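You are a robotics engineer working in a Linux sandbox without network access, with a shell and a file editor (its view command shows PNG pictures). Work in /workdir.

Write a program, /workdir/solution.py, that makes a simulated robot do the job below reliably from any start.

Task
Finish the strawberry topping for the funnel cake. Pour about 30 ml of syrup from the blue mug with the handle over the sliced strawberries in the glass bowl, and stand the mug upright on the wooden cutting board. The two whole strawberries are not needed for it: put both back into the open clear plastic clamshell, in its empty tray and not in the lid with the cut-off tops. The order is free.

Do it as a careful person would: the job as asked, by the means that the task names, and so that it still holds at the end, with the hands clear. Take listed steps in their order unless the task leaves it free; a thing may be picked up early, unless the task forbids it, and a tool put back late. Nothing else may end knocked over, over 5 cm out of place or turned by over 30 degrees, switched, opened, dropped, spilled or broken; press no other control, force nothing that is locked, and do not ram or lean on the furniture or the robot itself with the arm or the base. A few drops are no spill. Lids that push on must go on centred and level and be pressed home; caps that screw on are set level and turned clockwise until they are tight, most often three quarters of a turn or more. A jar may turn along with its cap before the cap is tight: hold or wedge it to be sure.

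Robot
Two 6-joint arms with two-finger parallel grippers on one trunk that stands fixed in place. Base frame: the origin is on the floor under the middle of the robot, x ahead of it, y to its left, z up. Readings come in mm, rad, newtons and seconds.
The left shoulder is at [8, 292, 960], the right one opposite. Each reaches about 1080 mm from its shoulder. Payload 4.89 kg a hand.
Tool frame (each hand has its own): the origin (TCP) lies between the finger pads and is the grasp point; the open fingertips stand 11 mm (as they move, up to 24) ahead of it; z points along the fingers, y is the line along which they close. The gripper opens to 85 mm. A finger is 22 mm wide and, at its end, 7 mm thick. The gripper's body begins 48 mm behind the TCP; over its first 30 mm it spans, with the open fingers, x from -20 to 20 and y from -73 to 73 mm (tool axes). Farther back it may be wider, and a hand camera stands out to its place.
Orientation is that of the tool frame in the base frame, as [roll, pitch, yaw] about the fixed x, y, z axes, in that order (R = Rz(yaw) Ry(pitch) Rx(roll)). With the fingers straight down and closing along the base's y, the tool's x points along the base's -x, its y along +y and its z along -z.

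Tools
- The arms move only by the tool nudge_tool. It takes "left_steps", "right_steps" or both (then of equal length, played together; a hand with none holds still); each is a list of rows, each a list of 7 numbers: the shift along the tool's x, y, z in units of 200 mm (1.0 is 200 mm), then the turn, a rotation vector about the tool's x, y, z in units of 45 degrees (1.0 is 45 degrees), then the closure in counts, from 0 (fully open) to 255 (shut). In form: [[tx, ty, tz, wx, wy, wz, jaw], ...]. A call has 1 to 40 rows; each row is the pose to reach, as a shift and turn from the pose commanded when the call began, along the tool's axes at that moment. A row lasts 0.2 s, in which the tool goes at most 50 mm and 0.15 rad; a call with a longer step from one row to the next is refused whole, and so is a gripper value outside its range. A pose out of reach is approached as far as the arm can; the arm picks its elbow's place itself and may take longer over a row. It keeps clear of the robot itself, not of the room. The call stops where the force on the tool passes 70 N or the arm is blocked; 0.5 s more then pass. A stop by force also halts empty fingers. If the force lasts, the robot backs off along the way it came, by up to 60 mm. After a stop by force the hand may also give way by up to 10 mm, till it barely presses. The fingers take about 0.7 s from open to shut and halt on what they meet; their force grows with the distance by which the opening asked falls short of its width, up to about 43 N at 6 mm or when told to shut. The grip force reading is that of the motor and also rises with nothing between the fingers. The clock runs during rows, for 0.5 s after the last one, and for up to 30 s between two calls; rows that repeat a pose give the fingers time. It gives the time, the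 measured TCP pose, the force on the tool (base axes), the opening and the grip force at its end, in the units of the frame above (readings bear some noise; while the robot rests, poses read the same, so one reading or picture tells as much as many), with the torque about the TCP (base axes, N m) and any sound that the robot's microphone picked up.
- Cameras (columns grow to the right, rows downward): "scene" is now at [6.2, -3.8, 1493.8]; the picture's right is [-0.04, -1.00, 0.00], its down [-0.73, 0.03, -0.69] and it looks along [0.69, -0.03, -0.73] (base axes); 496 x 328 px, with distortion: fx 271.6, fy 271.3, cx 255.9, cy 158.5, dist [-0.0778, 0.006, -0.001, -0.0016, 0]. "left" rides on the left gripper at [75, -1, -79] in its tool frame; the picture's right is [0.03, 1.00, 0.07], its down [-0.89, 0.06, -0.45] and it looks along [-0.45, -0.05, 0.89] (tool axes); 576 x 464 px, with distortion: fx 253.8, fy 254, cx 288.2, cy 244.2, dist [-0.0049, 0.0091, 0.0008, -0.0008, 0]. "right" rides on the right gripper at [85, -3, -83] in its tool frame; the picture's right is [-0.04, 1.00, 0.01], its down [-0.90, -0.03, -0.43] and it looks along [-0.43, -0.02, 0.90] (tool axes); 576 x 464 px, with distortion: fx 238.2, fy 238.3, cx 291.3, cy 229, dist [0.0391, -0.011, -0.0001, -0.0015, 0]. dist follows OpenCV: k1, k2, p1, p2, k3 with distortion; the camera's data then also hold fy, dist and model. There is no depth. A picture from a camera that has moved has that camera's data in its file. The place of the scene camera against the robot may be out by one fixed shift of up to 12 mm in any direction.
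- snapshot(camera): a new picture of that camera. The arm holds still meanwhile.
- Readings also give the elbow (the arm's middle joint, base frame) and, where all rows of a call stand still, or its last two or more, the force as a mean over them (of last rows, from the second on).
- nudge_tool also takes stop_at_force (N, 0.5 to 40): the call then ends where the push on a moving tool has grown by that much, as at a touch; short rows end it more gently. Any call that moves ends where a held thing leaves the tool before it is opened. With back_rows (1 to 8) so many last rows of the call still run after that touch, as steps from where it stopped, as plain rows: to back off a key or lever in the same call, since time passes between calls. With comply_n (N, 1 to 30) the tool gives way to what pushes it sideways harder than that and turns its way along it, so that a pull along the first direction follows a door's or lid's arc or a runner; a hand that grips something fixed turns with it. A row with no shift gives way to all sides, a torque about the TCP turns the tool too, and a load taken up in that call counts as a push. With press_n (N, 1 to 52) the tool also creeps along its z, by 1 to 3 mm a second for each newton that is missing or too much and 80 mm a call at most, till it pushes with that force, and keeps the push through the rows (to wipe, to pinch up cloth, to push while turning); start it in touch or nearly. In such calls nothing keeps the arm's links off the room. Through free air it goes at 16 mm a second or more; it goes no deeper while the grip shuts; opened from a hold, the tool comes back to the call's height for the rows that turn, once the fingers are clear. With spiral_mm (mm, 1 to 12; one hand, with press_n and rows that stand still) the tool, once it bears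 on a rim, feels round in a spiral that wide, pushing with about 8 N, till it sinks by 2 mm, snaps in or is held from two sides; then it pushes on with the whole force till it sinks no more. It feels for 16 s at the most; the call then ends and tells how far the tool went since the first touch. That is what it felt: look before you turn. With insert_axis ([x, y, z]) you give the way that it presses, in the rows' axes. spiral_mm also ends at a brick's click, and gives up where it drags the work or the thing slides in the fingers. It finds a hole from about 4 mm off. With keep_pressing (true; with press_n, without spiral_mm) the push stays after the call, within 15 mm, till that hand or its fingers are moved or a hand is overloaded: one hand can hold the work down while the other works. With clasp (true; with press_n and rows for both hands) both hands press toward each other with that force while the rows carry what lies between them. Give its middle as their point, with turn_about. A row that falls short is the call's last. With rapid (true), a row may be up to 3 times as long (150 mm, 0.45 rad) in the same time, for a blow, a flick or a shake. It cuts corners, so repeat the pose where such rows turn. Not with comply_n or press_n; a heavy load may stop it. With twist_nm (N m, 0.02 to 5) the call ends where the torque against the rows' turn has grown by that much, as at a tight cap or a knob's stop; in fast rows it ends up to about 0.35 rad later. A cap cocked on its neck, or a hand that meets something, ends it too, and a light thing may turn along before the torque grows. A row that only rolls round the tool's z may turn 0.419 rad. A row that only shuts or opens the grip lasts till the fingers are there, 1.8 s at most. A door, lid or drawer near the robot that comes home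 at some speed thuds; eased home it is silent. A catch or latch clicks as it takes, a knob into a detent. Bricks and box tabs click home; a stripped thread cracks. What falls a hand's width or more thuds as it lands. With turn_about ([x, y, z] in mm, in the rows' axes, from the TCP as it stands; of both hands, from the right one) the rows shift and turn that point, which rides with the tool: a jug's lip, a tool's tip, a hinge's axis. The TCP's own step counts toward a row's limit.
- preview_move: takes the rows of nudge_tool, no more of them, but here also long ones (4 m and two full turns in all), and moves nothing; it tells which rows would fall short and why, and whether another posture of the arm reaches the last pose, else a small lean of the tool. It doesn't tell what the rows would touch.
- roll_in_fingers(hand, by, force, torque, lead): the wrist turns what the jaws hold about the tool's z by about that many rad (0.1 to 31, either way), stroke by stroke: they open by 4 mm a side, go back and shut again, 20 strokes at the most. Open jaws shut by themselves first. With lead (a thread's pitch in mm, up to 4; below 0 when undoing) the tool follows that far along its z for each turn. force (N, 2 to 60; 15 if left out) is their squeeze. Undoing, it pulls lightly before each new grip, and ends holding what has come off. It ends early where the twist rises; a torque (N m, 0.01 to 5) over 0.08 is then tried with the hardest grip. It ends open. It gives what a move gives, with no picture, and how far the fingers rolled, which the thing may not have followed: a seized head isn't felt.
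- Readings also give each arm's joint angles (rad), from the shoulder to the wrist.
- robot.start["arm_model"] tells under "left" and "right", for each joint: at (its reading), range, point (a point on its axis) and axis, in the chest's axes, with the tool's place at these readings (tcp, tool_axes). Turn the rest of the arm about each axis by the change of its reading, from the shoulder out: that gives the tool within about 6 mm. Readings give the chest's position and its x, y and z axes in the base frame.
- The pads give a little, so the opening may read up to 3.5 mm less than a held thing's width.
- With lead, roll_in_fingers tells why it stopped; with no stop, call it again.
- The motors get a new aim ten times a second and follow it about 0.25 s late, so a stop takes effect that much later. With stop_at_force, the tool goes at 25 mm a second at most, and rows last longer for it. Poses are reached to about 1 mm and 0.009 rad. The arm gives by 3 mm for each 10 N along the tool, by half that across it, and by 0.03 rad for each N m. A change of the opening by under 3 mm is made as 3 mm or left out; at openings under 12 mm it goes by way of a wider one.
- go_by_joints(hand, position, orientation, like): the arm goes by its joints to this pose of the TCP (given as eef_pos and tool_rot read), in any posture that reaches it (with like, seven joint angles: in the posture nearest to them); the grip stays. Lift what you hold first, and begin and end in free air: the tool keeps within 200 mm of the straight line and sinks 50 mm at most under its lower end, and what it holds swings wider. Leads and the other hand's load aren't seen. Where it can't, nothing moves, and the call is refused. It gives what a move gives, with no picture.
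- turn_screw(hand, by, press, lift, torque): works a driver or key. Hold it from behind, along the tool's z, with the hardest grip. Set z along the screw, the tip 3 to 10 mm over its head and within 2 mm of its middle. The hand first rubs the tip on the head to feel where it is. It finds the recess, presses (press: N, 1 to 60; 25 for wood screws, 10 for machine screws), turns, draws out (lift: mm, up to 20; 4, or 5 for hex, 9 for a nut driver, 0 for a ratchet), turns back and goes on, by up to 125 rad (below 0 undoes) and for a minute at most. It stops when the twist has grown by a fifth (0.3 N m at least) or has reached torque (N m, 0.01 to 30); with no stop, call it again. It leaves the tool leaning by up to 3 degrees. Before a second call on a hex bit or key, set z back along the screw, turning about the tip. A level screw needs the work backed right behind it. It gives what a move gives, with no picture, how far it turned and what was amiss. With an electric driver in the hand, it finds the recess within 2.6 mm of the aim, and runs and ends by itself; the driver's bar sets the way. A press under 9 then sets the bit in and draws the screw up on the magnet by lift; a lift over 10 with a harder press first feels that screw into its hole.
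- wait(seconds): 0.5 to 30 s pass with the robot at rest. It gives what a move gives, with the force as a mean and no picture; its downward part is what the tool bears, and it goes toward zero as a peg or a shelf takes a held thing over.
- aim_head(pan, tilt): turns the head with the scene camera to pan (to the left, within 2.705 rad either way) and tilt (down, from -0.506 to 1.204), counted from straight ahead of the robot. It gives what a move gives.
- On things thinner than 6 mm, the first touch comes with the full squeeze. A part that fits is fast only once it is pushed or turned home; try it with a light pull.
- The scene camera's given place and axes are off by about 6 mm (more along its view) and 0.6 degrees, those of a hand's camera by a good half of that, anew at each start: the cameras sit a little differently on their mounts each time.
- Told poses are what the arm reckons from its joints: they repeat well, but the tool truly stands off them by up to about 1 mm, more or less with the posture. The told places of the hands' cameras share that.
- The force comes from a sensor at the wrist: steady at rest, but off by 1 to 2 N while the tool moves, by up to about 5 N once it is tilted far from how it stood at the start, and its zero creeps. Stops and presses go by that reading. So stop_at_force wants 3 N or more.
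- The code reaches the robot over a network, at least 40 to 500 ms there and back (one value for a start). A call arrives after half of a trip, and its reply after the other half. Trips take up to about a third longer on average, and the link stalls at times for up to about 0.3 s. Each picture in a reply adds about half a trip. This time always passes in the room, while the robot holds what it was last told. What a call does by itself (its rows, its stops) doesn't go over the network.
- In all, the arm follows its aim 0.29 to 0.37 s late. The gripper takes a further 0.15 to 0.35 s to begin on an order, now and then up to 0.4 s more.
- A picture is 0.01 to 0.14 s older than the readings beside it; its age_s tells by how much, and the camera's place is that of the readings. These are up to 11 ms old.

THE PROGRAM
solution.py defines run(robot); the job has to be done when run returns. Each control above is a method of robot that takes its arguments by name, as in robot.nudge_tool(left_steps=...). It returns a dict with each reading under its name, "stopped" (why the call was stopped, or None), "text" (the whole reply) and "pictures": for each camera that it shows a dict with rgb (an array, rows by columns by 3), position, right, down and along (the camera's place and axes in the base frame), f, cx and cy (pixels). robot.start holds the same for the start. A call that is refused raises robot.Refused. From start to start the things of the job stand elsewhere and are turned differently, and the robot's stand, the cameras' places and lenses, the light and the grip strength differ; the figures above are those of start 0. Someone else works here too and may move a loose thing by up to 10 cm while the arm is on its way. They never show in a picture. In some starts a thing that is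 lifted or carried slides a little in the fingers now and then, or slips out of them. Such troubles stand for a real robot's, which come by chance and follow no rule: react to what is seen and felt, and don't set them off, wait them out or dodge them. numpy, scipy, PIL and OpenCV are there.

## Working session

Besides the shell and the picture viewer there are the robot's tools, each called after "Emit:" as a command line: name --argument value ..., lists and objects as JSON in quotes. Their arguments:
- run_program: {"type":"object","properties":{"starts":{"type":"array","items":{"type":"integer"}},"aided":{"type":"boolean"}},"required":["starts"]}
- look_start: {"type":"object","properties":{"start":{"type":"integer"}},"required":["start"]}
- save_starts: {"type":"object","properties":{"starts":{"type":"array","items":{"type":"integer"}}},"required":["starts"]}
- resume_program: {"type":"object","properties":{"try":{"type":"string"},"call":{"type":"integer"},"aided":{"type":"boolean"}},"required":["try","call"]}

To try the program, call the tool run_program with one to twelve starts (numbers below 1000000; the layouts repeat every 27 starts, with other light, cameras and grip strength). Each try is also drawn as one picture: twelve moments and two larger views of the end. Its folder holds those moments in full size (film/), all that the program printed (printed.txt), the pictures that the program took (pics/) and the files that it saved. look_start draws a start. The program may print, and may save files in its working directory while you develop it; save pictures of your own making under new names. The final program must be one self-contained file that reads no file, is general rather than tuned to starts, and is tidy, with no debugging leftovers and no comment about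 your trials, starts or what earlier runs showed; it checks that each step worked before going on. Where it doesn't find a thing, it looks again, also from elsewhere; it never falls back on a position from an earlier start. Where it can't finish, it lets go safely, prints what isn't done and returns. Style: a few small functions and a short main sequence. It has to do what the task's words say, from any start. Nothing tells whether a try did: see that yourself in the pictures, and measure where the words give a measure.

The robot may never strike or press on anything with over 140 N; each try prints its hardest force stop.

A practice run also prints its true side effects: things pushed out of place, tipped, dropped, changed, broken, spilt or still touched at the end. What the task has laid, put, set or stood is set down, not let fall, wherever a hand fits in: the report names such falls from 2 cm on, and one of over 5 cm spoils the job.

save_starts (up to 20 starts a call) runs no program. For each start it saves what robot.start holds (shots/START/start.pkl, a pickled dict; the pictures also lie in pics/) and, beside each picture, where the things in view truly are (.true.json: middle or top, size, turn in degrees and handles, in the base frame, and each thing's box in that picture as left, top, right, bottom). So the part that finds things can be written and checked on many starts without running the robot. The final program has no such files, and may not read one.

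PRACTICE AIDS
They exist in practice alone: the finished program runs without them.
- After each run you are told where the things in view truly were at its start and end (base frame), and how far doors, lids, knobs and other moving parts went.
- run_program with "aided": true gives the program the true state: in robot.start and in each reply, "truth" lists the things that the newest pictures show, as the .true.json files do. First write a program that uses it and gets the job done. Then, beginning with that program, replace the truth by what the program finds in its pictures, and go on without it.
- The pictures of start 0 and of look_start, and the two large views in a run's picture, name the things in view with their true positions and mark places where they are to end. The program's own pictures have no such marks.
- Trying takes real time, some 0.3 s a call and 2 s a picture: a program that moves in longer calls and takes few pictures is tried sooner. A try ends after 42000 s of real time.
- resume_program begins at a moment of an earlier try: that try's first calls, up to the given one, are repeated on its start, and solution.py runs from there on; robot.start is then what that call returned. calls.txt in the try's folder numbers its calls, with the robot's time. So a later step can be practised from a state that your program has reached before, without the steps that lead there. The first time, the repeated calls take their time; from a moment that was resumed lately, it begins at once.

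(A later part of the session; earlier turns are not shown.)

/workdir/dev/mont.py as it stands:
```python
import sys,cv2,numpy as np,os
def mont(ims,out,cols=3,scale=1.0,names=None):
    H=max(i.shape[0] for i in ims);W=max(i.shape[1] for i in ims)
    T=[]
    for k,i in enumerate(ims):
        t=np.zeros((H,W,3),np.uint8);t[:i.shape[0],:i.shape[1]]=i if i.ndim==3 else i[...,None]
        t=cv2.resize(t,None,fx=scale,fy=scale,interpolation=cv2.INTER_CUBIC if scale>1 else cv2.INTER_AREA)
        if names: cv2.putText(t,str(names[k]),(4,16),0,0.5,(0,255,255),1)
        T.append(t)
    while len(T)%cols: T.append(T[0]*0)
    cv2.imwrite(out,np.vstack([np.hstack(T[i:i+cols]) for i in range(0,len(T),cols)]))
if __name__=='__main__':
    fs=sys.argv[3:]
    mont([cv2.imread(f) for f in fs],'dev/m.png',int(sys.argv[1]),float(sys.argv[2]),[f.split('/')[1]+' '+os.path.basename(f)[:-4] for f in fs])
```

```bash
cd /workdir && ls && ls src dev runs && cat src/a_head.py src/b_mug.py
```

```text
dev
pics
runs
shots
solution.py
src
start0
dev:
base.py
build.py
bw.py
e1.py
e2.py
e3.py
e4.py
e5.py
e6.py
ik.py
inhand.py
lib.py
lk.py
m.png
m2.png
mont.py
show.py
t1.py
t2.py
t3.py
t4.py
t5.py
t6.py
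t7.py
t8.py
t9.py
t_mug.py
tab.py
wrap.py
x1.py
x2.py

runs:
002_start5
003_start5
004_start5
005_start3
006_start27
006_start28
006_start29
006_start31
007_start29
008_start29
008_start31
009_start29
009_start31
010_start30
010_start33
010_start34
010_start35
010_start36
010_start37
010_start38
010_start39
010_start40
010_start41
010_start42
010_start43
011_start30
011_start43
012_start30
013_start30
013_start33
013_start35
013_start42
013_start54
013_start55
013_start56
013_start58

src:
a_head.py
b_mug.py
c_things.py
d_arm.py
e_pour.py
f_pack.py
"""Strawberry topping: pour syrup into the bowl, stand the mug on the board, pack the berries.

The right hand pours and gauges the amount from the syrup's level in its camera; the left
hand packs the strawberries. Lengths are in mm and angles in rad, in the base frame.
"""
from types import SimpleNamespace

import cv2
import numpy as np
from scipy import ndimage
from scipy.optimize import least_squares
from scipy.spatial.transform import Rotation

POUR_ML = 30.0
BERRIES = 2

# Sizes of the things.
COUNTER = 900.0                       # a kitchen counter's usual height; the true one is felt
MUG_HEIGHT = 95.0
MUG_RADIUS = 39.0
MUG_GLAZE = 38.4                      # radius at which the pale rim meets the blue outside
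MUG_BORE = 35.1                       # inner radius
MUG_DEPTH = 88.0
BOARD_HEIGHT = 18.0
BOWL_HEIGHT = 50.0
BOWL_RADIUS = 63.0
TRAY_RIM = np.array([59.5, 91.5])     # half of its width and length
TRAY_FLOOR = np.array([47.5, 80.0])
TRAY_RIBS = (-50, -25, 0, 25, 50)
TRAY_DEPTH = 33.0
LID_OFFSET = 125.0                    # from the middle of the tray to that of the open lid

# How the hands hold them.
LEAN = np.radians(35)                 # of the fingers, at which the camera looks straight down
SLANT = np.radians(55)                # of the hand against its arm, for the longest reach
FINGERTIPS = 11.0                     # ahead of the TCP, when open
MUG_GRIP = 24.0                       # TCP below the rim
BERRY_GRIP = 29.0                     # TCP above the counter
LIP_BACK = 15.0                       # lip before the middle of the bowl
CLEARANCE = 14.0                      # mug above the rim of the bowl
POUR_STEP = 0.003                     # tilt in each row while the syrup runs

LOOKOUTS = [(x, y) for x in (500, 800) for y in (-380, -130, 130, 380)]
UP = np.array([0.0, 0.0, 1.0])


class Trouble(Exception):
    """A step did not work out."""


# ---------------------------------------------------------------- geometry

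def heading(angle):
    return np.stack([np.cos(angle), np.sin(angle), np.zeros_like(angle)], -1)


def azimuth(v):
    return np.arctan2(v[1], v[0])


def wrap(angle):
    return (angle + np.pi) % (2 * np.pi) - np.pi


def turn(rotvec):
    return Rotation.from_rotvec(rotvec).as_matrix()


def at_height(p, z):
    return np.array([p[0], p[1], z], float)


def apart(a, b):
    """Distance in the horizontal plane."""
    return np.linalg.norm(np.asarray(a)[..., :2] - np.asarray(b)[..., :2], axis=-1)


def circle(n):
    return heading(np.arange(n) * 2 * np.pi / n)


def grid(centre, half, step):
    """Points of a horizontal square, indexed by x and y."""
    s = np.arange(-half, half + step / 2, step)
    return centre + np.stack(np.meshgrid(s, s, [0.0], indexing="ij"), -1)[:, :, 0]


def tool_axes(toward, lean=LEAN):
    """Fingers down, then leaning toward an azimuth, with the camera on top."""
    return turn(UP * toward) @ turn([0, -lean, 0]) @ np.diag([1.0, -1, -1])


# ---------------------------------------------------------------- pictures

class View:
    """A colour-balanced picture with its camera's geometry."""

    def __init__(self, picture, gains=1.0):
        self.rgb = np.ascontiguousarray(picture["rgb"] * gains, np.float32)
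        self.eye = np.array(picture["position"], float)
        self.axes = np.array([picture[k] for k in ("right", "down", "along")], float)
        self.matrix = np.array([[picture["f"], 0, picture["cx"]],
                                [0, picture.get("fy", picture["f"]), picture["cy"]], [0, 0, 1]])
        self.dist = np.array(picture.get("dist", np.zeros(5)), float)

    def pixels(self, points):
        q = (points - self.eye) @ self.axes.T
        depth = np.maximum(q[..., 2], 1e-3)
        x, y = q[..., 0] / depth, q[..., 1] / depth
        k1, k2, p1, p2, k3 = self.dist
        r2 = np.minimum(x * x + y * y, 4.0)
        radial = 1 + r2 * (k1 + r2 * (k2 + r2 * k3))
        bent = np.stack([x * radial + 2 * p1 * x * y + p2 * (r2 + 2 * x * x),
                         y * radial + 2 * p2 * x * y + p1 * (r2 + 2 * y * y)], -1)
        uv = bent * np.diag(self.matrix)[:2] + self.matrix[:2, 2]
        return np.where((r2 < 4.0)[..., None], uv, -1000.0)

    def rays(self, uv):
        flat = cv2.undistortPoints(np.array(uv, float).reshape(-1, 1, 2), self.matrix, self.dist)
        rays = np.c_[flat[:, 0], np.ones(len(flat))] @ self.axes
        return rays.reshape(np.shape(uv)[:-1] + (3,))

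    def meet(self, rays, point, normal=UP):
        """Where rays meet the plane through a point."""
        return self.eye + rays * ((point - self.eye) @ normal / (rays @ normal))[..., None]

    def sample(self, image, points):
        """Values of a one-channel image at points of the room; nan outside the picture."""
        uv = self.pixels(points)
        return ndimage.map_coordinates(np.asarray(image, np.float32), [uv[..., 1], uv[..., 0]],
                                       order=1, cval=np.nan)

    def without(self, point, radius):
        """The view with a thing in the hand blanked out."""
        sight = (point - self.eye) / np.linalg.norm(point - self.eye)
        ring = self.pixels(point + radius * np.cross(sight, circle(24) @ self.axes))
        cv2.fillConvexPoly(self.rgb, ring.astype(np.int32), (0, 0, 0))
        return self


def colour_gains(picture):
    """Gains that make the stone counter grey."""
    view = View(picture)
    stone = grid(np.array([650.0, 0.0, COUNTER]), 250, 10) * [1, 2.4, 1]
    rgb = np.stack([view.sample(view.rgb[..., k], stone).ravel() for k in range(3)], -1)
    rgb = rgb[rgb[:, 1] > np.nanmedian(rgb[:, 1]) * 0.8] + 1
    return np.median(rgb.mean(1, keepdims=True) / rgb, axis=0)


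# ---------------------------------------------------------------- seeing the mug

def volume(depth):
    """Millilitres in the upright mug when the syrup stands this far below the rim."""
    return np.pi * MUG_BORE ** 2 * (MUG_DEPTH - depth) / 1000


def brim_tilt(millilitres):
    """The tilt at which so much syrup just comes up to the lip."""
    def held(tilt):
        x = np.clip(1 - np.linspace(0, MUG_DEPTH, 1000) / np.tan(tilt) / MUG_BORE, -1, 1)
        return np.mean(np.arccos(x) - x * np.sqrt(1 - x * x)) / np.pi * volume(0)

    tilts = np.radians(np.arange(80, 5, -0.5))
    return np.interp(millilitres, [held(tilt) for tilt in tilts], tilts)


def dark_pools(view, rim_z):
    """Middles of the dark patches that could be syrup in a mug, the largest first."""
    green = cv2.GaussianBlur(view.rgb[..., 1], (0, 0), 1.0)
    dark = ndimage.binary_opening(green < 0.3 * np.percentile(green, 70), iterations=2)
    labels, count = ndimage.label(dark)
    pools = []
    for blob in (labels == k + 1 for k in range(count)):
        rows, cols = np.nonzero(blob)
        if blob[[0, -1]].any() or blob[:, [0, -1]].any():
            continue
        points = view.meet(view.rays(np.c_[cols, rows]), UP * (rim_z - MUG_DEPTH / 2))
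        hull = cv2.convexHull(points[:, :2].astype(np.float32))
        middle, sides, _ = cv2.minAreaRect(hull)
        if min(sides) > 15 and 40 < max(sides) < 105:
            pools.append((min(sides), at_height(middle, rim_z - MUG_DEPTH / 2)))
    return [middle for _, middle in sorted(pools, key=lambda pool: -pool[0])]


def syrup_edge(view, pool):
    """Rays to the line where the dark syrup meets the pale wall."""
    light = (view.rgb[..., 1] / 255) ** 2.2
    radii = np.arange(10, 62, 0.1)
    points = []
    for direction in circle(120):
        profile = view.sample(light, pool + radii[:, None] * direction)
        dark = np.median(profile[:100])
        lit = np.flatnonzero(profile > dark + 0.15 * (np.nanpercentile(profile, 85) - dark))
        if len(lit) == 0 or not 50 < lit[0] < len(radii) - 50:
            continue
        part = profile[lit[0] - 25:lit[0] + 35]
        half = (part[:10].mean() + part[-10:].mean()) / 2
        points.append(pool + radii[lit[0] - 25 + np.sum(part < half)] * direction)
    return np.reshape(points, (-1, 3)) - view.eye


def rim_edge(view, pool, rim_z):
    """Rays to the line where the pale rim meets the blue glaze."""
    red = np.log(view.rgb[..., 0] + 10)
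    around = circle(120)

    def fall(points, directions):
        step = view.sample(red, points - 0.7 * directions) - view.sample(red, points + 0.7 * directions)
        return np.nan_to_num(step)

    middles = grid(at_height(pool, rim_z), 10, 1.0).reshape(-1, 1, 1, 3)
    heights = np.arange(-22, 22.1, 2.0).reshape(1, -1, 1, 1)
    centres = middles + heights * UP
    score = np.clip(fall(centres + MUG_GLAZE * around[::3], around[::3]), -0.25, 0.25).mean(-1)
    centre = centres.reshape(-1, 3)[score.argmax()]
    near = centre + np.arange(-1.5, 1.51, 0.05)[:, None, None] * around + MUG_GLAZE * around
    steps = ndimage.gaussian_filter1d(fall(near, around), 3, axis=0)
    points = near[steps.argmax(0), np.arange(len(around))]
    return points[steps.max(0) > 0.08] - view.eye


def fit_mug(view, pool, rim_z):
    """The mug's rim, axis and depth to the syrup, from a picture that looks down into it."""
    syrup = syrup_edge(view, pool)
    if len(syrup) < 70:
        return None
    rim = rim_edge(view, pool, rim_z)

    def unpack(x):
        axis = np.array([x[3], x[4], 100.0])
        return x[:3], axis / np.linalg.norm(axis), x[5]

    def misfit(x):
        top, axis, depth = unpack(x)
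        shore = view.meet(syrup, top - depth * axis) - top
        return np.r_[np.linalg.norm(view.meet(rim, top, axis) - top, axis=1) - MUG_GLAZE,
                     np.linalg.norm(np.cross(shore, axis), axis=1) - MUG_BORE]

    fit = least_squares(misfit, [pool[0], pool[1], rim_z, 0, 0, MUG_DEPTH / 2], loss="soft_l1")
    fit = least_squares(misfit, fit.x, loss="cauchy", f_scale=0.2)
    close = np.abs(fit.fun) < 0.6
    top, axis, depth = unpack(fit.x)
    if min(close[:len(rim)].sum(), close[len(rim):].sum()) < 55 or not 5 < depth < MUG_DEPTH + 5:
        return None
    note('fit_mug', top, np.degrees(axis[:2]), round(depth, 2), close[:len(rim)].sum(), close[len(rim):].sum())  # DBG
    return SimpleNamespace(top=top, axis=axis, depth=depth, handle=handle_azimuth(view, top))


def handle_azimuth(view, top):
    """Where a narrow blue bar stands out from the mug."""
    rgb = np.log(cv2.GaussianBlur(view.rgb, (0, 0), 1.0) + 10)
    blue = rgb[..., 2] - rgb[..., :2].mean(-1)
    out = circle(180)[:, None, :]
    bar = top + out * np.arange(48, 68, 2.0)[:, None] - 15 * UP

    def strip(*offsets):
        return np.mean([view.sample(blue, bar + s * np.cross(UP, out)) for s in offsets], axis=(0, 2))

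    score = np.nan_to_num(strip(-4, 0, 4) - np.maximum(strip(10, 13), strip(-10, -13)))
    return azimuth(out[score.argmax(), 0])
```

```bash
cd /workdir && cat src/c_things.py src/d_arm.py
```

```text
# ---------------------------------------------------------------- seeing the other things

def colours(view):
    """Masks of strawberry red, leaf green and wood."""
    r, g, b = np.moveaxis(cv2.GaussianBlur(view.rgb, (0, 0), 0.8), -1, 0)
    red = (r > 1.35 * g + 8) & (r > 1.2 * b) & (r - g > 2.5 * (g - b))
    green = g > np.maximum(1.1 * r, 1.25 * b) + 3
    wood = (r > 1.4 * b + 8) & (r > g) & ~red
    return red, green, wood


def patches(view, mask, z, join):
    """Outlines of a mask on the plane at a height, with gaps of up to join bridged."""
    plan = grid(np.array([800.0, 50.0, z]), 650, 1.5)
    inside = view.sample(mask, plan) > 0.5
    labels, _ = ndimage.label(ndimage.distance_transform_edt(~inside, 1.5) <= join / 2)
    found = []
    for label, box in enumerate(ndimage.find_objects(labels), 1):
        points = plan[box][(labels[box] == label) & inside[box]]
        hull = cv2.convexHull(points[:, :2].astype(np.float32))
        m = cv2.moments(hull)
        if m["m00"] > 150:
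            spread, axes = np.linalg.eigh([[m["mu20"], m["mu11"]], [m["mu11"], m["mu02"]]])
            width, length = 4 * np.sqrt(spread / m["m00"])
            found.append(SimpleNamespace(
                middle=np.array([m["m10"] / m["m00"], m["m01"] / m["m00"], z]), points=points,
                area=len(points) * 1.5 ** 2, width=width, length=length, along=azimuth(axes[:, 1])))
    return sorted(found, key=lambda patch: -patch.area)


def heaps(view, z):
    """Middles of the heaps of strawberry pieces."""
    red, green, _ = colours(view)
    return [patch.middle for patch in patches(view, red | green, z, 24)
            if patch.area > 2800 and patch.width > 50 and patch.length < 200]


def berries(view, counter):
    """The single strawberries: red patches of their size that belong to no heap."""
    piles = heaps(view, counter + 18)
    return [patch for patch in patches(view, colours(view)[0], counter + 18, 8)
            if 17 < patch.width < 42 and patch.length < 58
            and all(apart(patch.middle, pile) > 80 for pile in piles)]


def bare_wood(view, z):
    """The points of the cutting board, each with the bare room around it."""
    wood = ndimage.binary_closing(colours(view)[2], iterations=2)
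    boards = [patch for patch in patches(view, wood, z, 3) if 250 < patch.width < 450 and 420 < patch.length < 650]
    if not boards:
        return None
    plan = grid(boards[0].middle, 260, 2.0)
    room = ndimage.distance_transform_edt(view.sample(wood, plan) > 0.5, 2.0)
    note('board', boards[0].middle, boards[0].width, boards[0].length, room.max())  # DBG
    return SimpleNamespace(middle=boards[0].middle, points=plan[room > 0], room=room[room > 0])


def outline(half):
    """Points along the straight sides of a rectangle."""
    corners = np.array([[1, 1], [-1, 1], [-1, -1], [1, -1], [1, 1]]) * half
    return np.concatenate([np.linspace(a, b, 40)[4:-4] for a, b in zip(corners, corners[1:])])


def line_scores(view, centre, lines, yaws, slack):
    """How well a flat figure lies on thin bright lines, for each yaw and each shift in mm."""
    reach, size = 220 + slack, 2 * slack + 1
    grey = cv2.GaussianBlur(np.log(view.rgb.mean(-1) + 10), (0, 0), 0.6)
    plan = np.nan_to_num(view.sample(grey, grid(centre, reach, 1.0)))
    ridges = np.clip(plan - ndimage.median_filter(plan, 9), -0.05, 0.05)
    scores = np.zeros((len(yaws), size, size), np.float32)
    for score, yaw in zip(scores, yaws):
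        for i, j in np.rint(lines @ turn(UP * yaw)[:2, :2].T + reach - slack).astype(int):
            score += ridges[i:i + size, j:j + size]
    return scores


def find_tray(view, tops, counter):
    """The clear tray beside the lid that holds the tops, from the glints along its edges."""
    ribs = [[x, y] for x in np.linspace(-30, 30, 16) for y in TRAY_RIBS]
    floor = np.r_[outline(TRAY_FLOOR), ribs] - [LID_OFFSET, 0]
    rims = np.r_[outline(TRAY_RIM), outline(TRAY_RIM) - [LID_OFFSET, 0]]
    yaws, slack = np.radians(np.arange(360)), 35
    scores = np.max([line_scores(view, at_height(tops, z), floor, yaws, slack)
                     + line_scores(view, at_height(tops, z + TRAY_DEPTH), rims, yaws, slack)
                     for z in counter + np.array([-4, 1, 6])], axis=0)
    scores = (scores - scores.mean()) / (scores.std() + 1e-6)
    k, i, j = np.unravel_index(scores.argmax(), scores.shape)
    rival = scores[np.abs(wrap(yaws - yaws[k])) > 0.3].max()
    note('tray score', scores.max(), rival)  # DBG
    if scores.max() < max(8.5, 1.2 * rival):
        return None
    lid = at_height(tops, counter) + [i - slack, j - slack, 0]
    return SimpleNamespace(middle=lid - LID_OFFSET * heading(yaws[k]), lid=lid, axes=turn(UP * yaws[k]))


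def within(points, middle, axes, half):
    """Which points lie over a rectangle."""
    return np.all(np.abs((points - middle) @ axes)[..., :2] < half, axis=-1)


# ---------------------------------------------------------------- the arms

class Arm:
    """One arm, moved through poses (position, axes) in the base frame."""

    def __init__(self, robot, side):
        self.robot, self.side, self.jaw = robot, side, 0
        self.inward = 1 if side == "right" else -1
        self.base = np.array(robot.start["arm_model"][side]["point"][0], float)
        self.read(robot.start)
        picture = robot.start["pictures"][side]
        self.gains = colour_gains(picture)
        self.camera = (picture["position"] - self.p) @ self.R
        self.camera_error = np.zeros(3)
        self.rest = None              # the pose at which the thing in the hand can be left

    def read(self, reply):
        self.p = np.array(reply[self.side + "_eef_pos"], float)
        self.R = Rotation.from_euler("xyz", reply[self.side + "_tool_rot"]).as_matrix()
        self.gap = reply[self.side + "_finger_gap"]
        self.squeeze = reply[self.side + "_gripper_force"]

    def toward(self, p, slant=0.0):
        """The azimuth from the arm's base to a point, turned inward by a slant."""
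        return azimuth(p - self.base) + self.inward * slant

    def steps(self, poses):
        rows = [[*(p - self.p) @ self.R / 200, *Rotation.from_matrix(self.R.T @ R).as_rotvec() * 4 / np.pi]
                for p, R in poses]
        return {self.side + "_steps": [[*map(float, row), self.jaw] for row in rows]}

    def line(self, p, R=None, step=40.0):
        """Poses along a straight line; the hand turns the way round that its wrist allows."""
        R = self.R if R is None else R
        first, last = (wrap(azimuth(axes[:, 1]) + np.pi / 2 - 2 * self.inward) for axes in (self.R, R))
        swing = UP * (last - first)
        tip = Rotation.from_matrix((turn(swing) @ self.R).T @ R).as_rotvec()
        count = 1 + int(max(np.linalg.norm(p - self.p) / step, (abs(swing[2]) + np.linalg.norm(tip)) / 0.12))
        return [(self.p + k * (p - self.p), turn(k * swing) @ self.R @ turn(k * tip))
                for k in np.arange(1, count + 1) / count]

    def play(self, poses, **options):
        """Moves through the poses; returns why the arm was stopped, if it was."""
        for k in range(0, len(poses), 40):
            reply = self.robot.nudge_tool(**self.steps(poses[k:k + 40]), **options)
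            self.read(reply)
            note(self.side, 'at', self.p, 'err', self.p - poses[k:k + 40][-1][0], self.gap, self.squeeze, reply[self.side + '_joint angles'], reply[self.side + '_force'], reply['stopped'])  # DBG
            if reply["stopped"]:
                return reply["stopped"]
        return None

    def follow(self, poses):
        stopped = self.play(poses)
        if stopped or np.linalg.norm(self.p - poses[-1][0]) > 10:
            raise Trouble(stopped or "a place is out of reach")

    def go(self, p, R=None, step=40.0):
        self.follow(self.line(p, R, step))

    def lower(self, z, force=4.0, step=2.0):
        """Sinks to a height, or till the hand touches something; tells whether it did."""
        return self.play(self.line(at_height(self.p, z), step=step), stop_at_force=force) is not None

    def reaches(self, p, R):
        poses = self.line(p, R)[::-3][::-1]
        return "fall short" not in self.robot.preview_move(**self.steps(poses))["text"]

    def open_to(self, gap):
        self.jaw = int(np.clip(round(3 * (85 - gap)), 0, 255))
        self.play([(self.p, self.R)] * 3)

    def look(self):
        view = View(self.robot.snapshot(camera=self.side)["pictures"][self.side], self.gains)
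        view.eye -= self.R @ self.camera_error
        return view

    def look_from(self, eye, R):
        self.go(eye - R @ self.camera, R)
        return self.look()

    def survey(self, counter, first):
        """Views from high above the counter, beginning nearest to a point."""
        for x, y in sorted(LOOKOUTS, key=lambda place: apart(place, first)):
            eye = np.array([x, y, counter + 420])
            if abs(y - self.base[1]) < 600:
                yield self.look_from(eye, tool_axes(self.toward(eye, SLANT)))

    def set_down(self, opening):
        """Lowers the thing in the hand onto its resting place, lets go and rises."""
        p, R = self.rest
        self.go(at_height(p, max(self.p[2], p[2] + 15)), R, step=20)
        self.go(p + 15 * UP, R, step=12)
        self.lower(p[2] - 10, step=1.5)
        self.open_to(opening)
        self.rest = None
        self.go(self.p + 70 * UP, step=12)

    def park(self):
        self.go(np.array([400, -600 * self.inward, COUNTER + 350]), tool_axes(1.8 * self.inward, 0))
```

```bash
cd /workdir && cat src/e_pour.py src/f_pack.py; cat dev/build.py dev/wrap.py dev/lib.py
```

```text
# ---------------------------------------------------------------- pouring

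def see_bowl(view, near, counter):
    """The middle of the bowl's rim, from the slices nearest to a point."""
    board = counter + BOARD_HEIGHT
    slices = [heap for heap in heaps(view, board + 35) if apart(heap, near) < 180]
    if not slices:
        raise Trouble("the bowl is not in sight")
    return at_height(min(slices, key=lambda heap: apart(heap, near)), board + BOWL_HEIGHT)


def free_spot(arm, board, bowl):
    """A place for the mug on the board, clear of its edges and of what lies on it."""
    room = np.minimum(board.room, apart(board.points, bowl) - BOWL_RADIUS - 15)
    if room.max() < MUG_RADIUS + 5:
        raise Trouble("the board has no room for the mug")
    return board.points[np.argmax(np.minimum(room, 85) - 0.05 * apart(board.points, arm.base))]


def find_board(arm, job):
    """Finds the board and the bowl, and feels how high the board lies."""
    for view in arm.survey(job.counter, (800, -130)):
        board = bare_wood(view, job.counter + BOARD_HEIGHT)
        if board:
            break
    else:
        raise Trouble("the cutting board is not in sight")
    spot = free_spot(arm, board, see_bowl(view, board.middle, job.counter))
    R = tool_axes(arm.toward(spot, SLANT), 0)
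    arm.go(spot + 150 * UP, R)
    arm.go(spot + 45 * UP, R)
    if not arm.lower(spot[2] - 25):
        raise Trouble("the board was not felt where it was seen")
    job.counter = arm.p[2] - FINGERTIPS - BOARD_HEIGHT
    arm.go(spot + 150 * UP)
    job.bowl = see_bowl(view, board.middle, job.counter)
    job.board = bare_wood(view, job.counter + BOARD_HEIGHT) or board
    note('counter', job.counter, 'bowl', job.bowl, 'spot', spot)  # DBG


def mug_in(view, near):
    """The mug in a view from above, given roughly where the middle of its rim is."""
    pools = sorted(dark_pools(view, near[2]), key=lambda pool: apart(pool, near))
    return next(filter(None, (fit_mug(view, pool, near[2]) for pool in pools[:3])), None)


def see_mug(arm, near):
    mug = mug_in(arm.look(), near) or mug_in(arm.look(), near)
    if not mug or apart(mug.top, near) > 20:
        raise Trouble("the mug is not where it was")
    return mug


def find_mug(arm, counter):
    rim = counter + MUG_HEIGHT
    for view in arm.survey(counter, arm.base):
        for pool in dark_pools(view, rim):
            eye, R = at_height(pool, rim + 210), tool_axes(arm.toward(pool, SLANT))
            note('pool', pool)  # DBG
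            if pool[0] > 340 and abs(pool[1] - arm.base[1]) < 500 and arm.reaches(eye - R @ arm.camera, R):
                mug = mug_in(arm.look_from(eye, R), at_height(pool, rim))
                if mug:
                    return mug
    raise Trouble("no upright mug with syrup is in sight")


def grip_slant(arm, mug):
    """The slant nearest to that for pouring at which the handle is clear of fingers and lip."""
    slants = np.arange(0.25, 3.0, 0.02)
    handle = np.degrees(wrap(mug.handle - arm.toward(mug.top, slants)))
    slants = slants[(np.abs(handle + 25) < 15) | (np.abs(handle) > 140)]
    return slants[np.abs(slants - SLANT).argmin()]


def centre_on_mug(arm, top, slant):
    """Looks from two sides, which tells the camera's own error from the mug's place."""
    arm.camera_error = np.zeros(3)
    looks = []
    for side in (slant + (1.7 if slant < 1.95 else -1.7), slant):
        arm.go(top + 42 * UP - 20 * heading(arm.toward(top, side)), tool_axes(arm.toward(top, side)))
        looks.append((arm.R, see_mug(arm, top).top))
    (first_R, first), (R, second) = looks
    error = np.linalg.solve(np.r_[(R - first_R)[:2], R[2:]], np.r_[(second - first)[:2], second[2] - top[2]])
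    note('camera error', error, second - R @ error)  # DBG
    if np.linalg.norm((R @ error)[:2]) > 10:
        raise Trouble("the mug has been moved")
    arm.camera_error = error
    return second - R @ error


def pick_mug(arm, counter):
    """Grips the mug below its rim; returns its rim's middle and its axis as the hand sees them."""
    mug = find_mug(arm, counter)
    stands_on = counter + BOARD_HEIGHT * (mug.top[2] - MUG_HEIGHT - counter > 12)
    slant = grip_slant(arm, mug)
    top = centre_on_mug(arm, at_height(mug.top, stands_on + MUG_HEIGHT), slant)
    R = tool_axes(arm.toward(top, slant))
    arm.go(top + 25 * UP, R, step=5)
    arm.lower(top[2] - MUG_GRIP, force=6, step=4)
    if arm.p[2] > top[2] - MUG_GRIP + 4:
        raise Trouble("a finger met the mug")
    arm.open_to(0)
    if abs(arm.gap - 2 * MUG_RADIUS) > 5:
        raise Trouble("the fingers missed the mug")
    arm.rest = arm.p, arm.R
    mug = see_mug(arm, top)
    return SimpleNamespace(top=(mug.top - arm.p) @ arm.R, axis=mug.axis @ arm.R)


def check_grip(arm, grip):
    """The syrup in the held mug, its rim's middle in tool axes, and the turn that levels it."""
    arm.read(arm.robot.wait(seconds=1.0))
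    mug = see_mug(arm, arm.p + arm.R @ grip.top)
    top, sag = (mug.top - arm.p) @ arm.R, np.cross(mug.axis @ arm.R, grip.axis)
    note('grip', top - grip.top, np.degrees(sag), 'ml', volume(mug.depth))  # DBG
    if np.linalg.norm(top - grip.top) > 12 or abs(sag[1]) > 0.12:
        raise Trouble("the mug slid in the fingers")
    level = turn([0, sag[1] if abs(sag[1]) > 0.02 else 0, 0])
    return SimpleNamespace(syrup=volume(mug.depth), top=top, level=level)


def mug_pose(held, top, toward, tip=np.zeros(3)):
    """The hand's pose that puts the middle of the mug's rim at a point."""
    R = turn(tip) @ tool_axes(toward) @ held.level
    return top - R @ held.top, R


def carry_to_board(arm, job):
    """Carries the mug low over the counter and raises it above its spot on the board."""
    spot = free_spot(arm, job.board, job.bowl)
    R = tool_axes(arm.toward(job.bowl, SLANT))
    above = at_height(spot, job.bowl[2] + CLEARANCE + MUG_HEIGHT - MUG_GRIP)
    arm.go(arm.p + 15 * UP, step=5)
    arm.go(arm.p, R)
    arm.go(arm.p + 20 * UP, R, step=10)
    share = max(0.0, 1 - 120 / max(apart(arm.p, spot), 1))
    arm.go(at_height(arm.p + share * (spot - arm.p), arm.p[2]), R, step=20)
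    arm.go(at_height(arm.p, above[2]), R, step=15)
    arm.go(above, R, step=20)


def pour_path(arm, held, bowl, spot, side, tilts):
    """Poses that bring the lip from over the spot to low over the bowl as the mug tilts."""
    toward = arm.toward(bowl, SLANT)
    way = heading(toward + side)
    poses = []
    for tilt in tilts:
        tip = np.cross(UP, way) * tilt
        share = min(tilt / (brim_tilt(held.syrup) - 0.15), 1)
        lip = (1 - share) * (spot + MUG_RADIUS * way) + share * (bowl - LIP_BACK * way)
        wall = min(MUG_HEIGHT, (BOWL_RADIUS - LIP_BACK) / max(np.sin(tilt), 0.01))
        lip = at_height(lip, bowl[2] + CLEARANCE + max(wall * np.cos(tilt), 26))
        poses.append(mug_pose(held, lip - turn(tip) @ way * MUG_RADIUS, toward, tip))
    return poses


def tip_mug(arm, job, held, spot, tilt):
    """Tips the mug slowly to a tilt if the bowl is still under its lip, and rights it again."""
    brim = brim_tilt(held.syrup)
    ready = brim - 0.15
    for side in np.radians([58, 70]):
        def path(*tilts):
            return pour_path(arm, held, job.bowl, spot, side, tilts)
        if all(arm.reaches(*pose) for pose in path(ready, tilt)):
            break
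    else:
        raise Trouble("the bowl is out of reach")
    back = path(*np.arange(tilt, ready, -0.02), *np.linspace(ready, 0, 16))
    try:
        arm.follow(path(*np.linspace(0, ready, 16)))
        bowl = see_bowl(arm.look().without(arm.p + arm.R @ held.top, MUG_RADIUS), job.bowl, job.counter)
        note('bowl at ready', bowl - job.bowl, 'side', side, 'brim', np.degrees(brim), 'tilt', np.degrees(tilt))  # DBG
        if apart(bowl, job.bowl) < 25:
            arm.follow(path(*np.arange(ready, brim - 0.03, 0.015), *np.arange(brim - 0.03, tilt, POUR_STEP), *[tilt] * 12))
    finally:
        arm.play(back[np.argmin([np.linalg.norm(R - arm.R) for _, R in back]):])


def pour(arm, job, grip):
    """Pours till the level in the mug has sunk by the amount asked for."""
    for extra in np.arange(0.006, 0.07, 0.01):
        held = check_grip(arm, grip)
        job.bowl = see_bowl(arm.look().without(arm.p + arm.R @ held.top, MUG_RADIUS), job.bowl, job.counter)
        spot, toward = free_spot(arm, job.board, job.bowl), arm.toward(job.bowl, SLANT)
        arm.rest = mug_pose(held, spot + MUG_HEIGHT * UP, toward)
        job.full = job.full or held.syrup
        job.poured = job.full - held.syrup
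        note('poured', job.poured, 'bowl', job.bowl, 'spot', spot)  # DBG
        if job.poured > POUR_ML - 4:
            return held
        arm.go(*pour_path(arm, held, job.bowl, spot, 0, [0])[0], step=15)
        tip_mug(arm, job, held, spot, brim_tilt(job.full - POUR_ML) + extra)
    raise Trouble(f"only {job.poured:.0f} ml came out")


def serve_syrup(arm, job):
    """pour the syrup and stand the mug on the board"""
    if not job.board:
        find_board(arm, job)
    grip = pick_mug(arm, job.counter)
    carry_to_board(arm, job)
    held = pour(arm, job, grip)
    top = arm.rest[0] + arm.rest[1] @ held.top
    arm.set_down(85)
    arm.go(arm.p - 20 * heading(azimuth(arm.R[:, 2])))
    mug = see_mug(arm, top)
    if abs(mug.top[2] - top[2]) > 8 or mug.axis[2] < np.cos(0.1):
        raise Trouble("the mug does not stand flat on the board")
    print(f"Poured {job.poured:.0f} ml; the mug stands on the board.")


# ---------------------------------------------------------------- packing the strawberries

def see_tray(arm, near, counter):
    """The clamshell near a point, with the strawberries that lie in its tray."""
    for back, height, slant in ((130, 250, 0.0), (100, 290, 0.5), (170, 220, 0.3)):
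        R = tool_axes(arm.toward(near, slant))
        distance = min(apart(near, arm.base) - back, 970)
        view = arm.look_from(at_height(arm.base + distance * heading(arm.toward(near)), counter + height), R)
        if arm.rest:
            view = view.without(arm.p + 12 * arm.R[:, 2], 30)
        for tops in sorted(heaps(view, counter + 20), key=lambda heap: apart(heap, near))[:1]:
            tray = find_tray(view, tops, counter)
            if tray:
                red = patches(view, colours(view)[0], counter + 18, 8)
                tray.berries = [patch for patch in red if patch.width > 17
                                and within(patch.middle, tray.middle, tray.axes, TRAY_RIM)]
                tray.count = sum(1 + (patch.width * patch.length > 1900) for patch in tray.berries)
                note('tray', tray.middle, np.degrees(azimuth(tray.axes[:, 0])), [(b.middle, b.area, b.width, b.length) for b in tray.berries])  # DBG
                return tray
    return None


def find_clamshell(arm, job):
    tray = job.tray and see_tray(arm, (job.tray.middle + job.tray.lid) / 2, job.counter)
    if tray:
        return tray
    for view in arm.survey(job.counter, (800, 380)):
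        for heap in heaps(view, job.counter + 20):
            note('heap', heap)  # DBG
            if job.bowl is None or apart(heap, job.bowl) > 150:
                tray = see_tray(arm, heap, job.counter)
                if tray:
                    return tray
    raise Trouble("the clamshell is not in sight")


def loose_berries(view, job, near):
    """The strawberries outside the clamshell, the nearest to a point first."""
    loose = [berry for berry in berries(view, job.counter)
             if not any(within(berry.middle, half, job.tray.axes, TRAY_RIM) for half in (job.tray.middle, job.tray.lid))]
    return sorted(loose, key=lambda berry: apart(berry.middle, near))


def find_berry(arm, job):
    """A strawberry outside the clamshell, and a view from straight above it."""
    for survey in arm.survey(job.counter, (500, 130)):
        for seen in loose_berries(survey, job, survey.eye):
            note('seen berry', seen.middle, seen.area, seen.width, seen.length)  # DBG
            eye, R = at_height(seen.middle, job.counter + 230), tool_axes(arm.toward(seen.middle, SLANT))
            if eye[0] > 340 and arm.reaches(eye - R @ arm.camera, R):
                view = arm.look_from(eye, R)
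                for berry in loose_berries(view, job, eye)[:1]:
                    if apart(berry.middle, eye) < 40:
                        return berry, view
    raise Trouble("no further strawberry is in sight")


def berry_grips(arm, job, berry, view):
    """Tool axes for taking a strawberry across its length, those with most room first."""
    red, _, wood = colours(view)
    around = grid(berry.middle, 90, 3.0)
    rims = [half + np.pad(outline(TRAY_RIM), ((0, 0), (0, 1))) @ job.tray.axes.T
            for half in (job.tray.middle, job.tray.lid)]
    others = np.concatenate([around[(view.sample(red | wood, around) > 0.5) & (apart(around, berry.middle) > 28)], *rims])

    def cost(slant):
        toward = arm.toward(berry.middle, slant)
        room = min(apart(others, berry.middle + side * heading(toward + np.pi / 2)).min() for side in (-38, 38))
        askew = abs(np.sin(toward - berry.along)) * (berry.length > 1.15 * berry.width)
        return 2 * abs(slant - SLANT) + 60 * askew - min(room, 30)

    slants = sorted(np.arange(0.0, np.pi, 0.05), key=cost)
    note('berry', berry.middle, berry.width, berry.length, np.degrees(berry.along), 'slant', slants[0], cost(slants[0]))  # DBG
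    return [tool_axes(arm.toward(berry.middle, slant), lean) for slant, lean in ((slants[0], 0), (slants[0], 0.3), (0, 0.5))]


def pick_berry(arm, job):
    berry, view = find_berry(arm, job)
    above = at_height(berry.middle, job.counter + 85)
    R = next((R for R in berry_grips(arm, job, berry, view) if arm.reaches(above + 30 * UP, R)), None)
    if R is None:
        raise Trouble("a strawberry is out of reach")
    arm.go(above + 30 * UP, R)
    arm.open_to(56)
    arm.go(above, R, step=10)
    if not any(apart(seen.middle, above) < 13 for seen in berries(arm.look(), job.counter)):
        raise Trouble("the strawberry has been moved")
    arm.lower(job.counter + BERRY_GRIP, step=3)
    if arm.p[2] > job.counter + BERRY_GRIP + 5:
        raise Trouble("a finger met something beside the strawberry")
    for gap in np.arange(42, 15, -3.2):
        arm.open_to(gap)
        if arm.squeeze > 2:
            break
    else:
        raise Trouble("the fingers missed the strawberry")
    arm.rest = arm.p, arm.R
    arm.go(above + 30 * UP, R, step=15)


def rim_lift(tray, p, R):
    """How much higher than at this pose the half-open hand clears the tray's rim."""
    corners = np.array([[11, 31, 23], [12, 38, -14], [20, 55, -30], [20, 68, -48], [20, 68, -78], [38, 40, -90]])
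    edge = np.concatenate([np.linspace(a, b, 8) for a, b in zip(corners, corners[1:])])
    hand = p + np.concatenate([edge * [x, y, 1] for x in (-1, 1) for y in (-1, 1)]) @ R.T
    outside = hand[~within(hand, tray.middle, tray.axes, TRAY_FLOOR)]
    return np.max(tray.middle[2] + TRAY_DEPTH + 6 - outside[:, 2], initial=0.0)


def berry_place(arm, tray):
    """The pose for laying a strawberry in the tray, with the hand as steep as its reach allows."""
    spots = [tray.middle + tray.axes @ [x, y, 0] for x in (-12, 0, 12) for y in range(-45, 46, 15)]
    far_end = max((tray.middle + tray.axes[:, 1] * y for y in (-30, 30)), key=lambda end: apart(end, arm.base))
    leans = list(np.radians([10, 20, 30, 35, 40, 45, 50, 55, 60]))
    options = []
    for spot in sorted(spots, key=lambda spot: apart(spot, arm.base)):
        while leans:
            R = tool_axes(arm.toward(spot), leans[0])
            p = at_height(spot - 12 * R[:, 2], spot[2] + BERRY_GRIP + 3)
            if arm.reaches(p + 25 * UP, R):
                lift = rim_lift(tray, p, R)
                crowding = sum(max(0, 65 - apart(spot, berry.middle)) for berry in tray.berries)
                wish = apart(spot, tray.middle if tray.berries else far_end)
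                options.append((2 * lift + crowding + 0.3 * wish, p + lift * UP, R))
                note('option', (spot - tray.middle) @ tray.axes, np.degrees(leans[0]), lift, options[-1][0])  # DBG
                break
            leans.pop(0)
    if not options:
        raise Trouble("the tray is out of reach")
    return min(options, key=lambda option: option[0])[1:]


def lay_berry(arm, tray):
    if arm.squeeze < 1:
        raise Trouble("the strawberry slipped out")
    p, R = berry_place(arm, tray)
    outside = p + 25 * UP - 60 * R[:, 2]
    arm.go(outside, R, step=25)
    arm.go(p + 25 * UP, R, step=12)
    arm.lower(p[2], force=3.5, step=1.5)
    arm.open_to(arm.gap + 16)
    arm.rest = None
    arm.go(p + 25 * UP, R, step=8)
    arm.go(outside, R, step=15)
    arm.open_to(85)


def pack_berries(arm, job):
    """put both whole strawberries into the clamshell's tray"""
    job.tray = find_clamshell(arm, job)
    while job.tray.count < BERRIES:
        before = job.tray.count
        pick_berry(arm, job)
        job.tray = find_clamshell(arm, job)
        lay_berry(arm, job.tray)
        job.tray = find_clamshell(arm, job)
        if job.tray.count <= before:
            raise Trouble("a strawberry did not stay in the tray")
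    print("Both strawberries lie in the tray.")


# ---------------------------------------------------------------- the job

def let_go(arm):
    """Sets down what the hand still holds, opens it and lifts it clear."""
    try:
        if arm.rest and arm.squeeze > 1 and arm.gap > 15:
            arm.set_down(arm.gap + 16)
    except (Trouble, arm.robot.Refused):
        arm.lower(arm.p[2] - 150)
    arm.rest = None
    arm.open_to(max(arm.gap + 10, 50))
    arm.play(arm.line(at_height(arm.p, max(arm.p[2], COUNTER + 180)), step=15))
    arm.open_to(85)


def attempt(step, arm, job, tries=6):
    """Repeats a step till it has worked, and takes the arm out of the way."""
    for _ in range(tries):
        try:
            step(arm, job)
            break
        except (Trouble, arm.robot.Refused) as trouble:
            print("Trouble:", trouble)
            note('TROUBLE', trouble)  # DBG
            let_go(arm)
    else:
        print("Not done:", step.__doc__)
    arm.park()


def run(robot):
    left, right = Arm(robot, "left"), Arm(robot, "right")
    job = SimpleNamespace(counter=COUNTER, board=None, bowl=None, tray=None, full=None, poured=0.0)
    left.park()
    attempt(serve_syrup, right, job)
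    attempt(pack_berries, left, job)
import glob,sys
s=''.join(open(f).read() for f in sorted(glob.glob('/workdir/src/*.py')))
if 'final' in sys.argv:
    s=''.join(l for l in s.splitlines(True) if '# DBG' not in l)
else:
    s+=open('/workdir/dev/wrap.py').read()
    for f in sys.argv[1:]: s+=open(f).read()
open('/workdir/solution.py','w').write(s); compile(s,'s','exec'); print(len(s.splitlines()),'lines')


np.set_printoptions(precision=1, suppress=True, linewidth=250, legacy='1.25')
def note(*a):
    with open('notes.txt', 'a') as f: print(*[round(float(x), 2) if isinstance(x, (float, np.floating)) else x for x in a], file=f)
_look = Arm.look
_log = []
def look(self):
    import pickle
    d = self.robot.snapshot(camera=self.side)
    view = View(d["pictures"][self.side], self.gains)
    view.eye -= self.R @ self.camera_error
    with open('looks.pkl', 'ab') as f:
        pickle.dump(dict(cam=self.side, pic=d['pictures'][self.side], gains=self.gains, eye=view.eye, p=self.p, R=self.R, truth=d.get('truth'), held=bool(self.rest)), f)
    note('LOOK', len(_log), [(t['name'][-5:], t.get('centre'), t.get('yaw'), t.get('tilt')) for t in d.get('truth') or [] if 'centre' in t]); _log.append(0)
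    return view
Arm.look = look
import pickle,glob,sys,time,warnings
sys.path.insert(0,'/workdir/dev')
from mont import mont
exec(''.join(open(f).read() for f in sorted(glob.glob('/workdir/src/[a-d]_*.py'))))
np.set_printoptions(precision=2,suppress=True,linewidth=200)
import json
def startpic(run,c):
    d=json.load(open(f'{run}/pics/000_{c}.json')); d['rgb']=cv2.imread(f'{run}/pics/000_{c}.png')[:,:,::-1]; return d
def logs(pat):
    for run in sorted(glob.glob(pat)):
        G={c:colour_gains(startpic(run,c)) for c in ['scene','left','right']}
        L=pickle.load(open(run+'/log.pkl','rb'))
        z0=L[0]['T']['mug'][0]['foot_top_z'][0]
        for l in L: l['view']=View(l['pic'],G[l['cam']]); l['z0']=z0
        yield run.split('/')[-1],L
def note(*a): pass
def looks(run):
    out=[]
    with open(run+'/looks.pkl','rb') as f:
        while True:
            try: l=pickle.load(f)
            except EOFError: return out
            l['view']=View(l['pic'],l['gains']); l['view'].eye=l['eye']; out.append(l)
def bgr(v): return np.ascontiguousarray(np.clip(v.rgb,0,255).astype(np.uint8)[:,:,::-1])
```

```bash
cd /workdir && cat dev/t9.py; python3 dev/t9.py 'runs/01[13]*' 2>&1 | head -80; cat dev/lk.py; ls runs/013_start30 runs/013_start30/film; cat runs/013_start30/printed.txt
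```

```text
from ik import *
import re
for r in sorted(glob.glob(sys.argv[1])):
    o=[];ax=None
    for l in open(r+'/notes.txt'):
        if l.startswith('fit_mug'): o.append('d'+l.split(']')[2].split()[0])
        if l.startswith('bowl at'): o.append('want'+l.split()[-1])
        if l.startswith('right at'):
            q=eval(re.findall(r'\[[^\]]*\]',l)[2]); p,R=fk('right',q); gap=float(l.split(']')[2].split()[0])
            if ax is None and gap<82: ax=R.T@UP
            if ax is not None and gap<82:
                t=np.degrees(np.arccos((R@ax)[2]))
                if t>20: o.append(f'T{t:.2f}')
    print(r[-2:],*o)
/workdir/dev/t9.py:12: RuntimeWarning: invalid value encountered in arccos
  t=np.degrees(np.arccos((R@ax)[2]))
30 d56.61 d56.89 d57.17 d57.39 d56.77 T50.39 want64.96 T62.88 T65.07 d58.0 T56.72 want69.43 T68.57 T74.30 T74.56 d72.78 d71.15
43 d54.54 d54.54 d54.37 d54.02 d53.58 T48.68 want62.73 T60.81 T62.39 d61.14 d59.77
30 d56.86 d57.35 d57.11 d57.5 d57.03 T50.59 want65.21 T63.30 T64.75 d64.89 d63.14
33 d53.83 d53.99 d53.56 d54.22 d53.54 T48.87 want62.76 T60.87 T63.16 d62.96 d62.41
35 d51.94 d52.38 d51.97 d52.32 d53.23 T48.22 want62.55 T61.00 T62.84 d60.84 d60.84
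42 d48.92 d49.27 d49.16 d49.19 d49.24 T45.56 want59.89 T58.11 T59.48 d54.67 T48.68 want60.46 T60.31 T60.47 d57.71 d57.31
54 d53.54 d54.31 d53.96 d54.29
55 d55.88 d55.49 d55.4 d55.57 d55.02 T49.51 want63.78 T61.43 T63.88 d64.12 d63.51
56 d55.7 d55.76 d56.35 d56.55 d57.38
58 d55.16 d54.85 d54.66 d54.54 d53.88 T48.21 want62.99 T60.60 T62.52 d63.12 d61.8
from lib import *
# lk.py cols scale run:i,j,k ...
ims=[];names=[]
for a in sys.argv[3:]:
    r,k=a.split(':')
    for run in sorted(glob.glob('runs/'+r)):
        L=looks(run)
        for i in (range(len(L)) if k=='all' else map(int,k.split(','))): ims.append(bgr(L[i]['view']));names.append(f'{run[5:]} {i}')
mont(ims,'dev/m.png',int(sys.argv[1]),float(sys.argv[2]),names)
runs/013_start30:
calls.txt
film
film.png
looks.pkl
notes.txt
pics
printed.txt
solution.py

runs/013_start30/film:
00_0s.png
01_17s.png
02_23s.png
03_37s.png
04_49s.png
05_55s.png
06_74s.png
07_80s.png
08_92s.png
09_119s.png
10_130s.png
11_145s.png
Poured 30 ml; the mug stands on the board.
```

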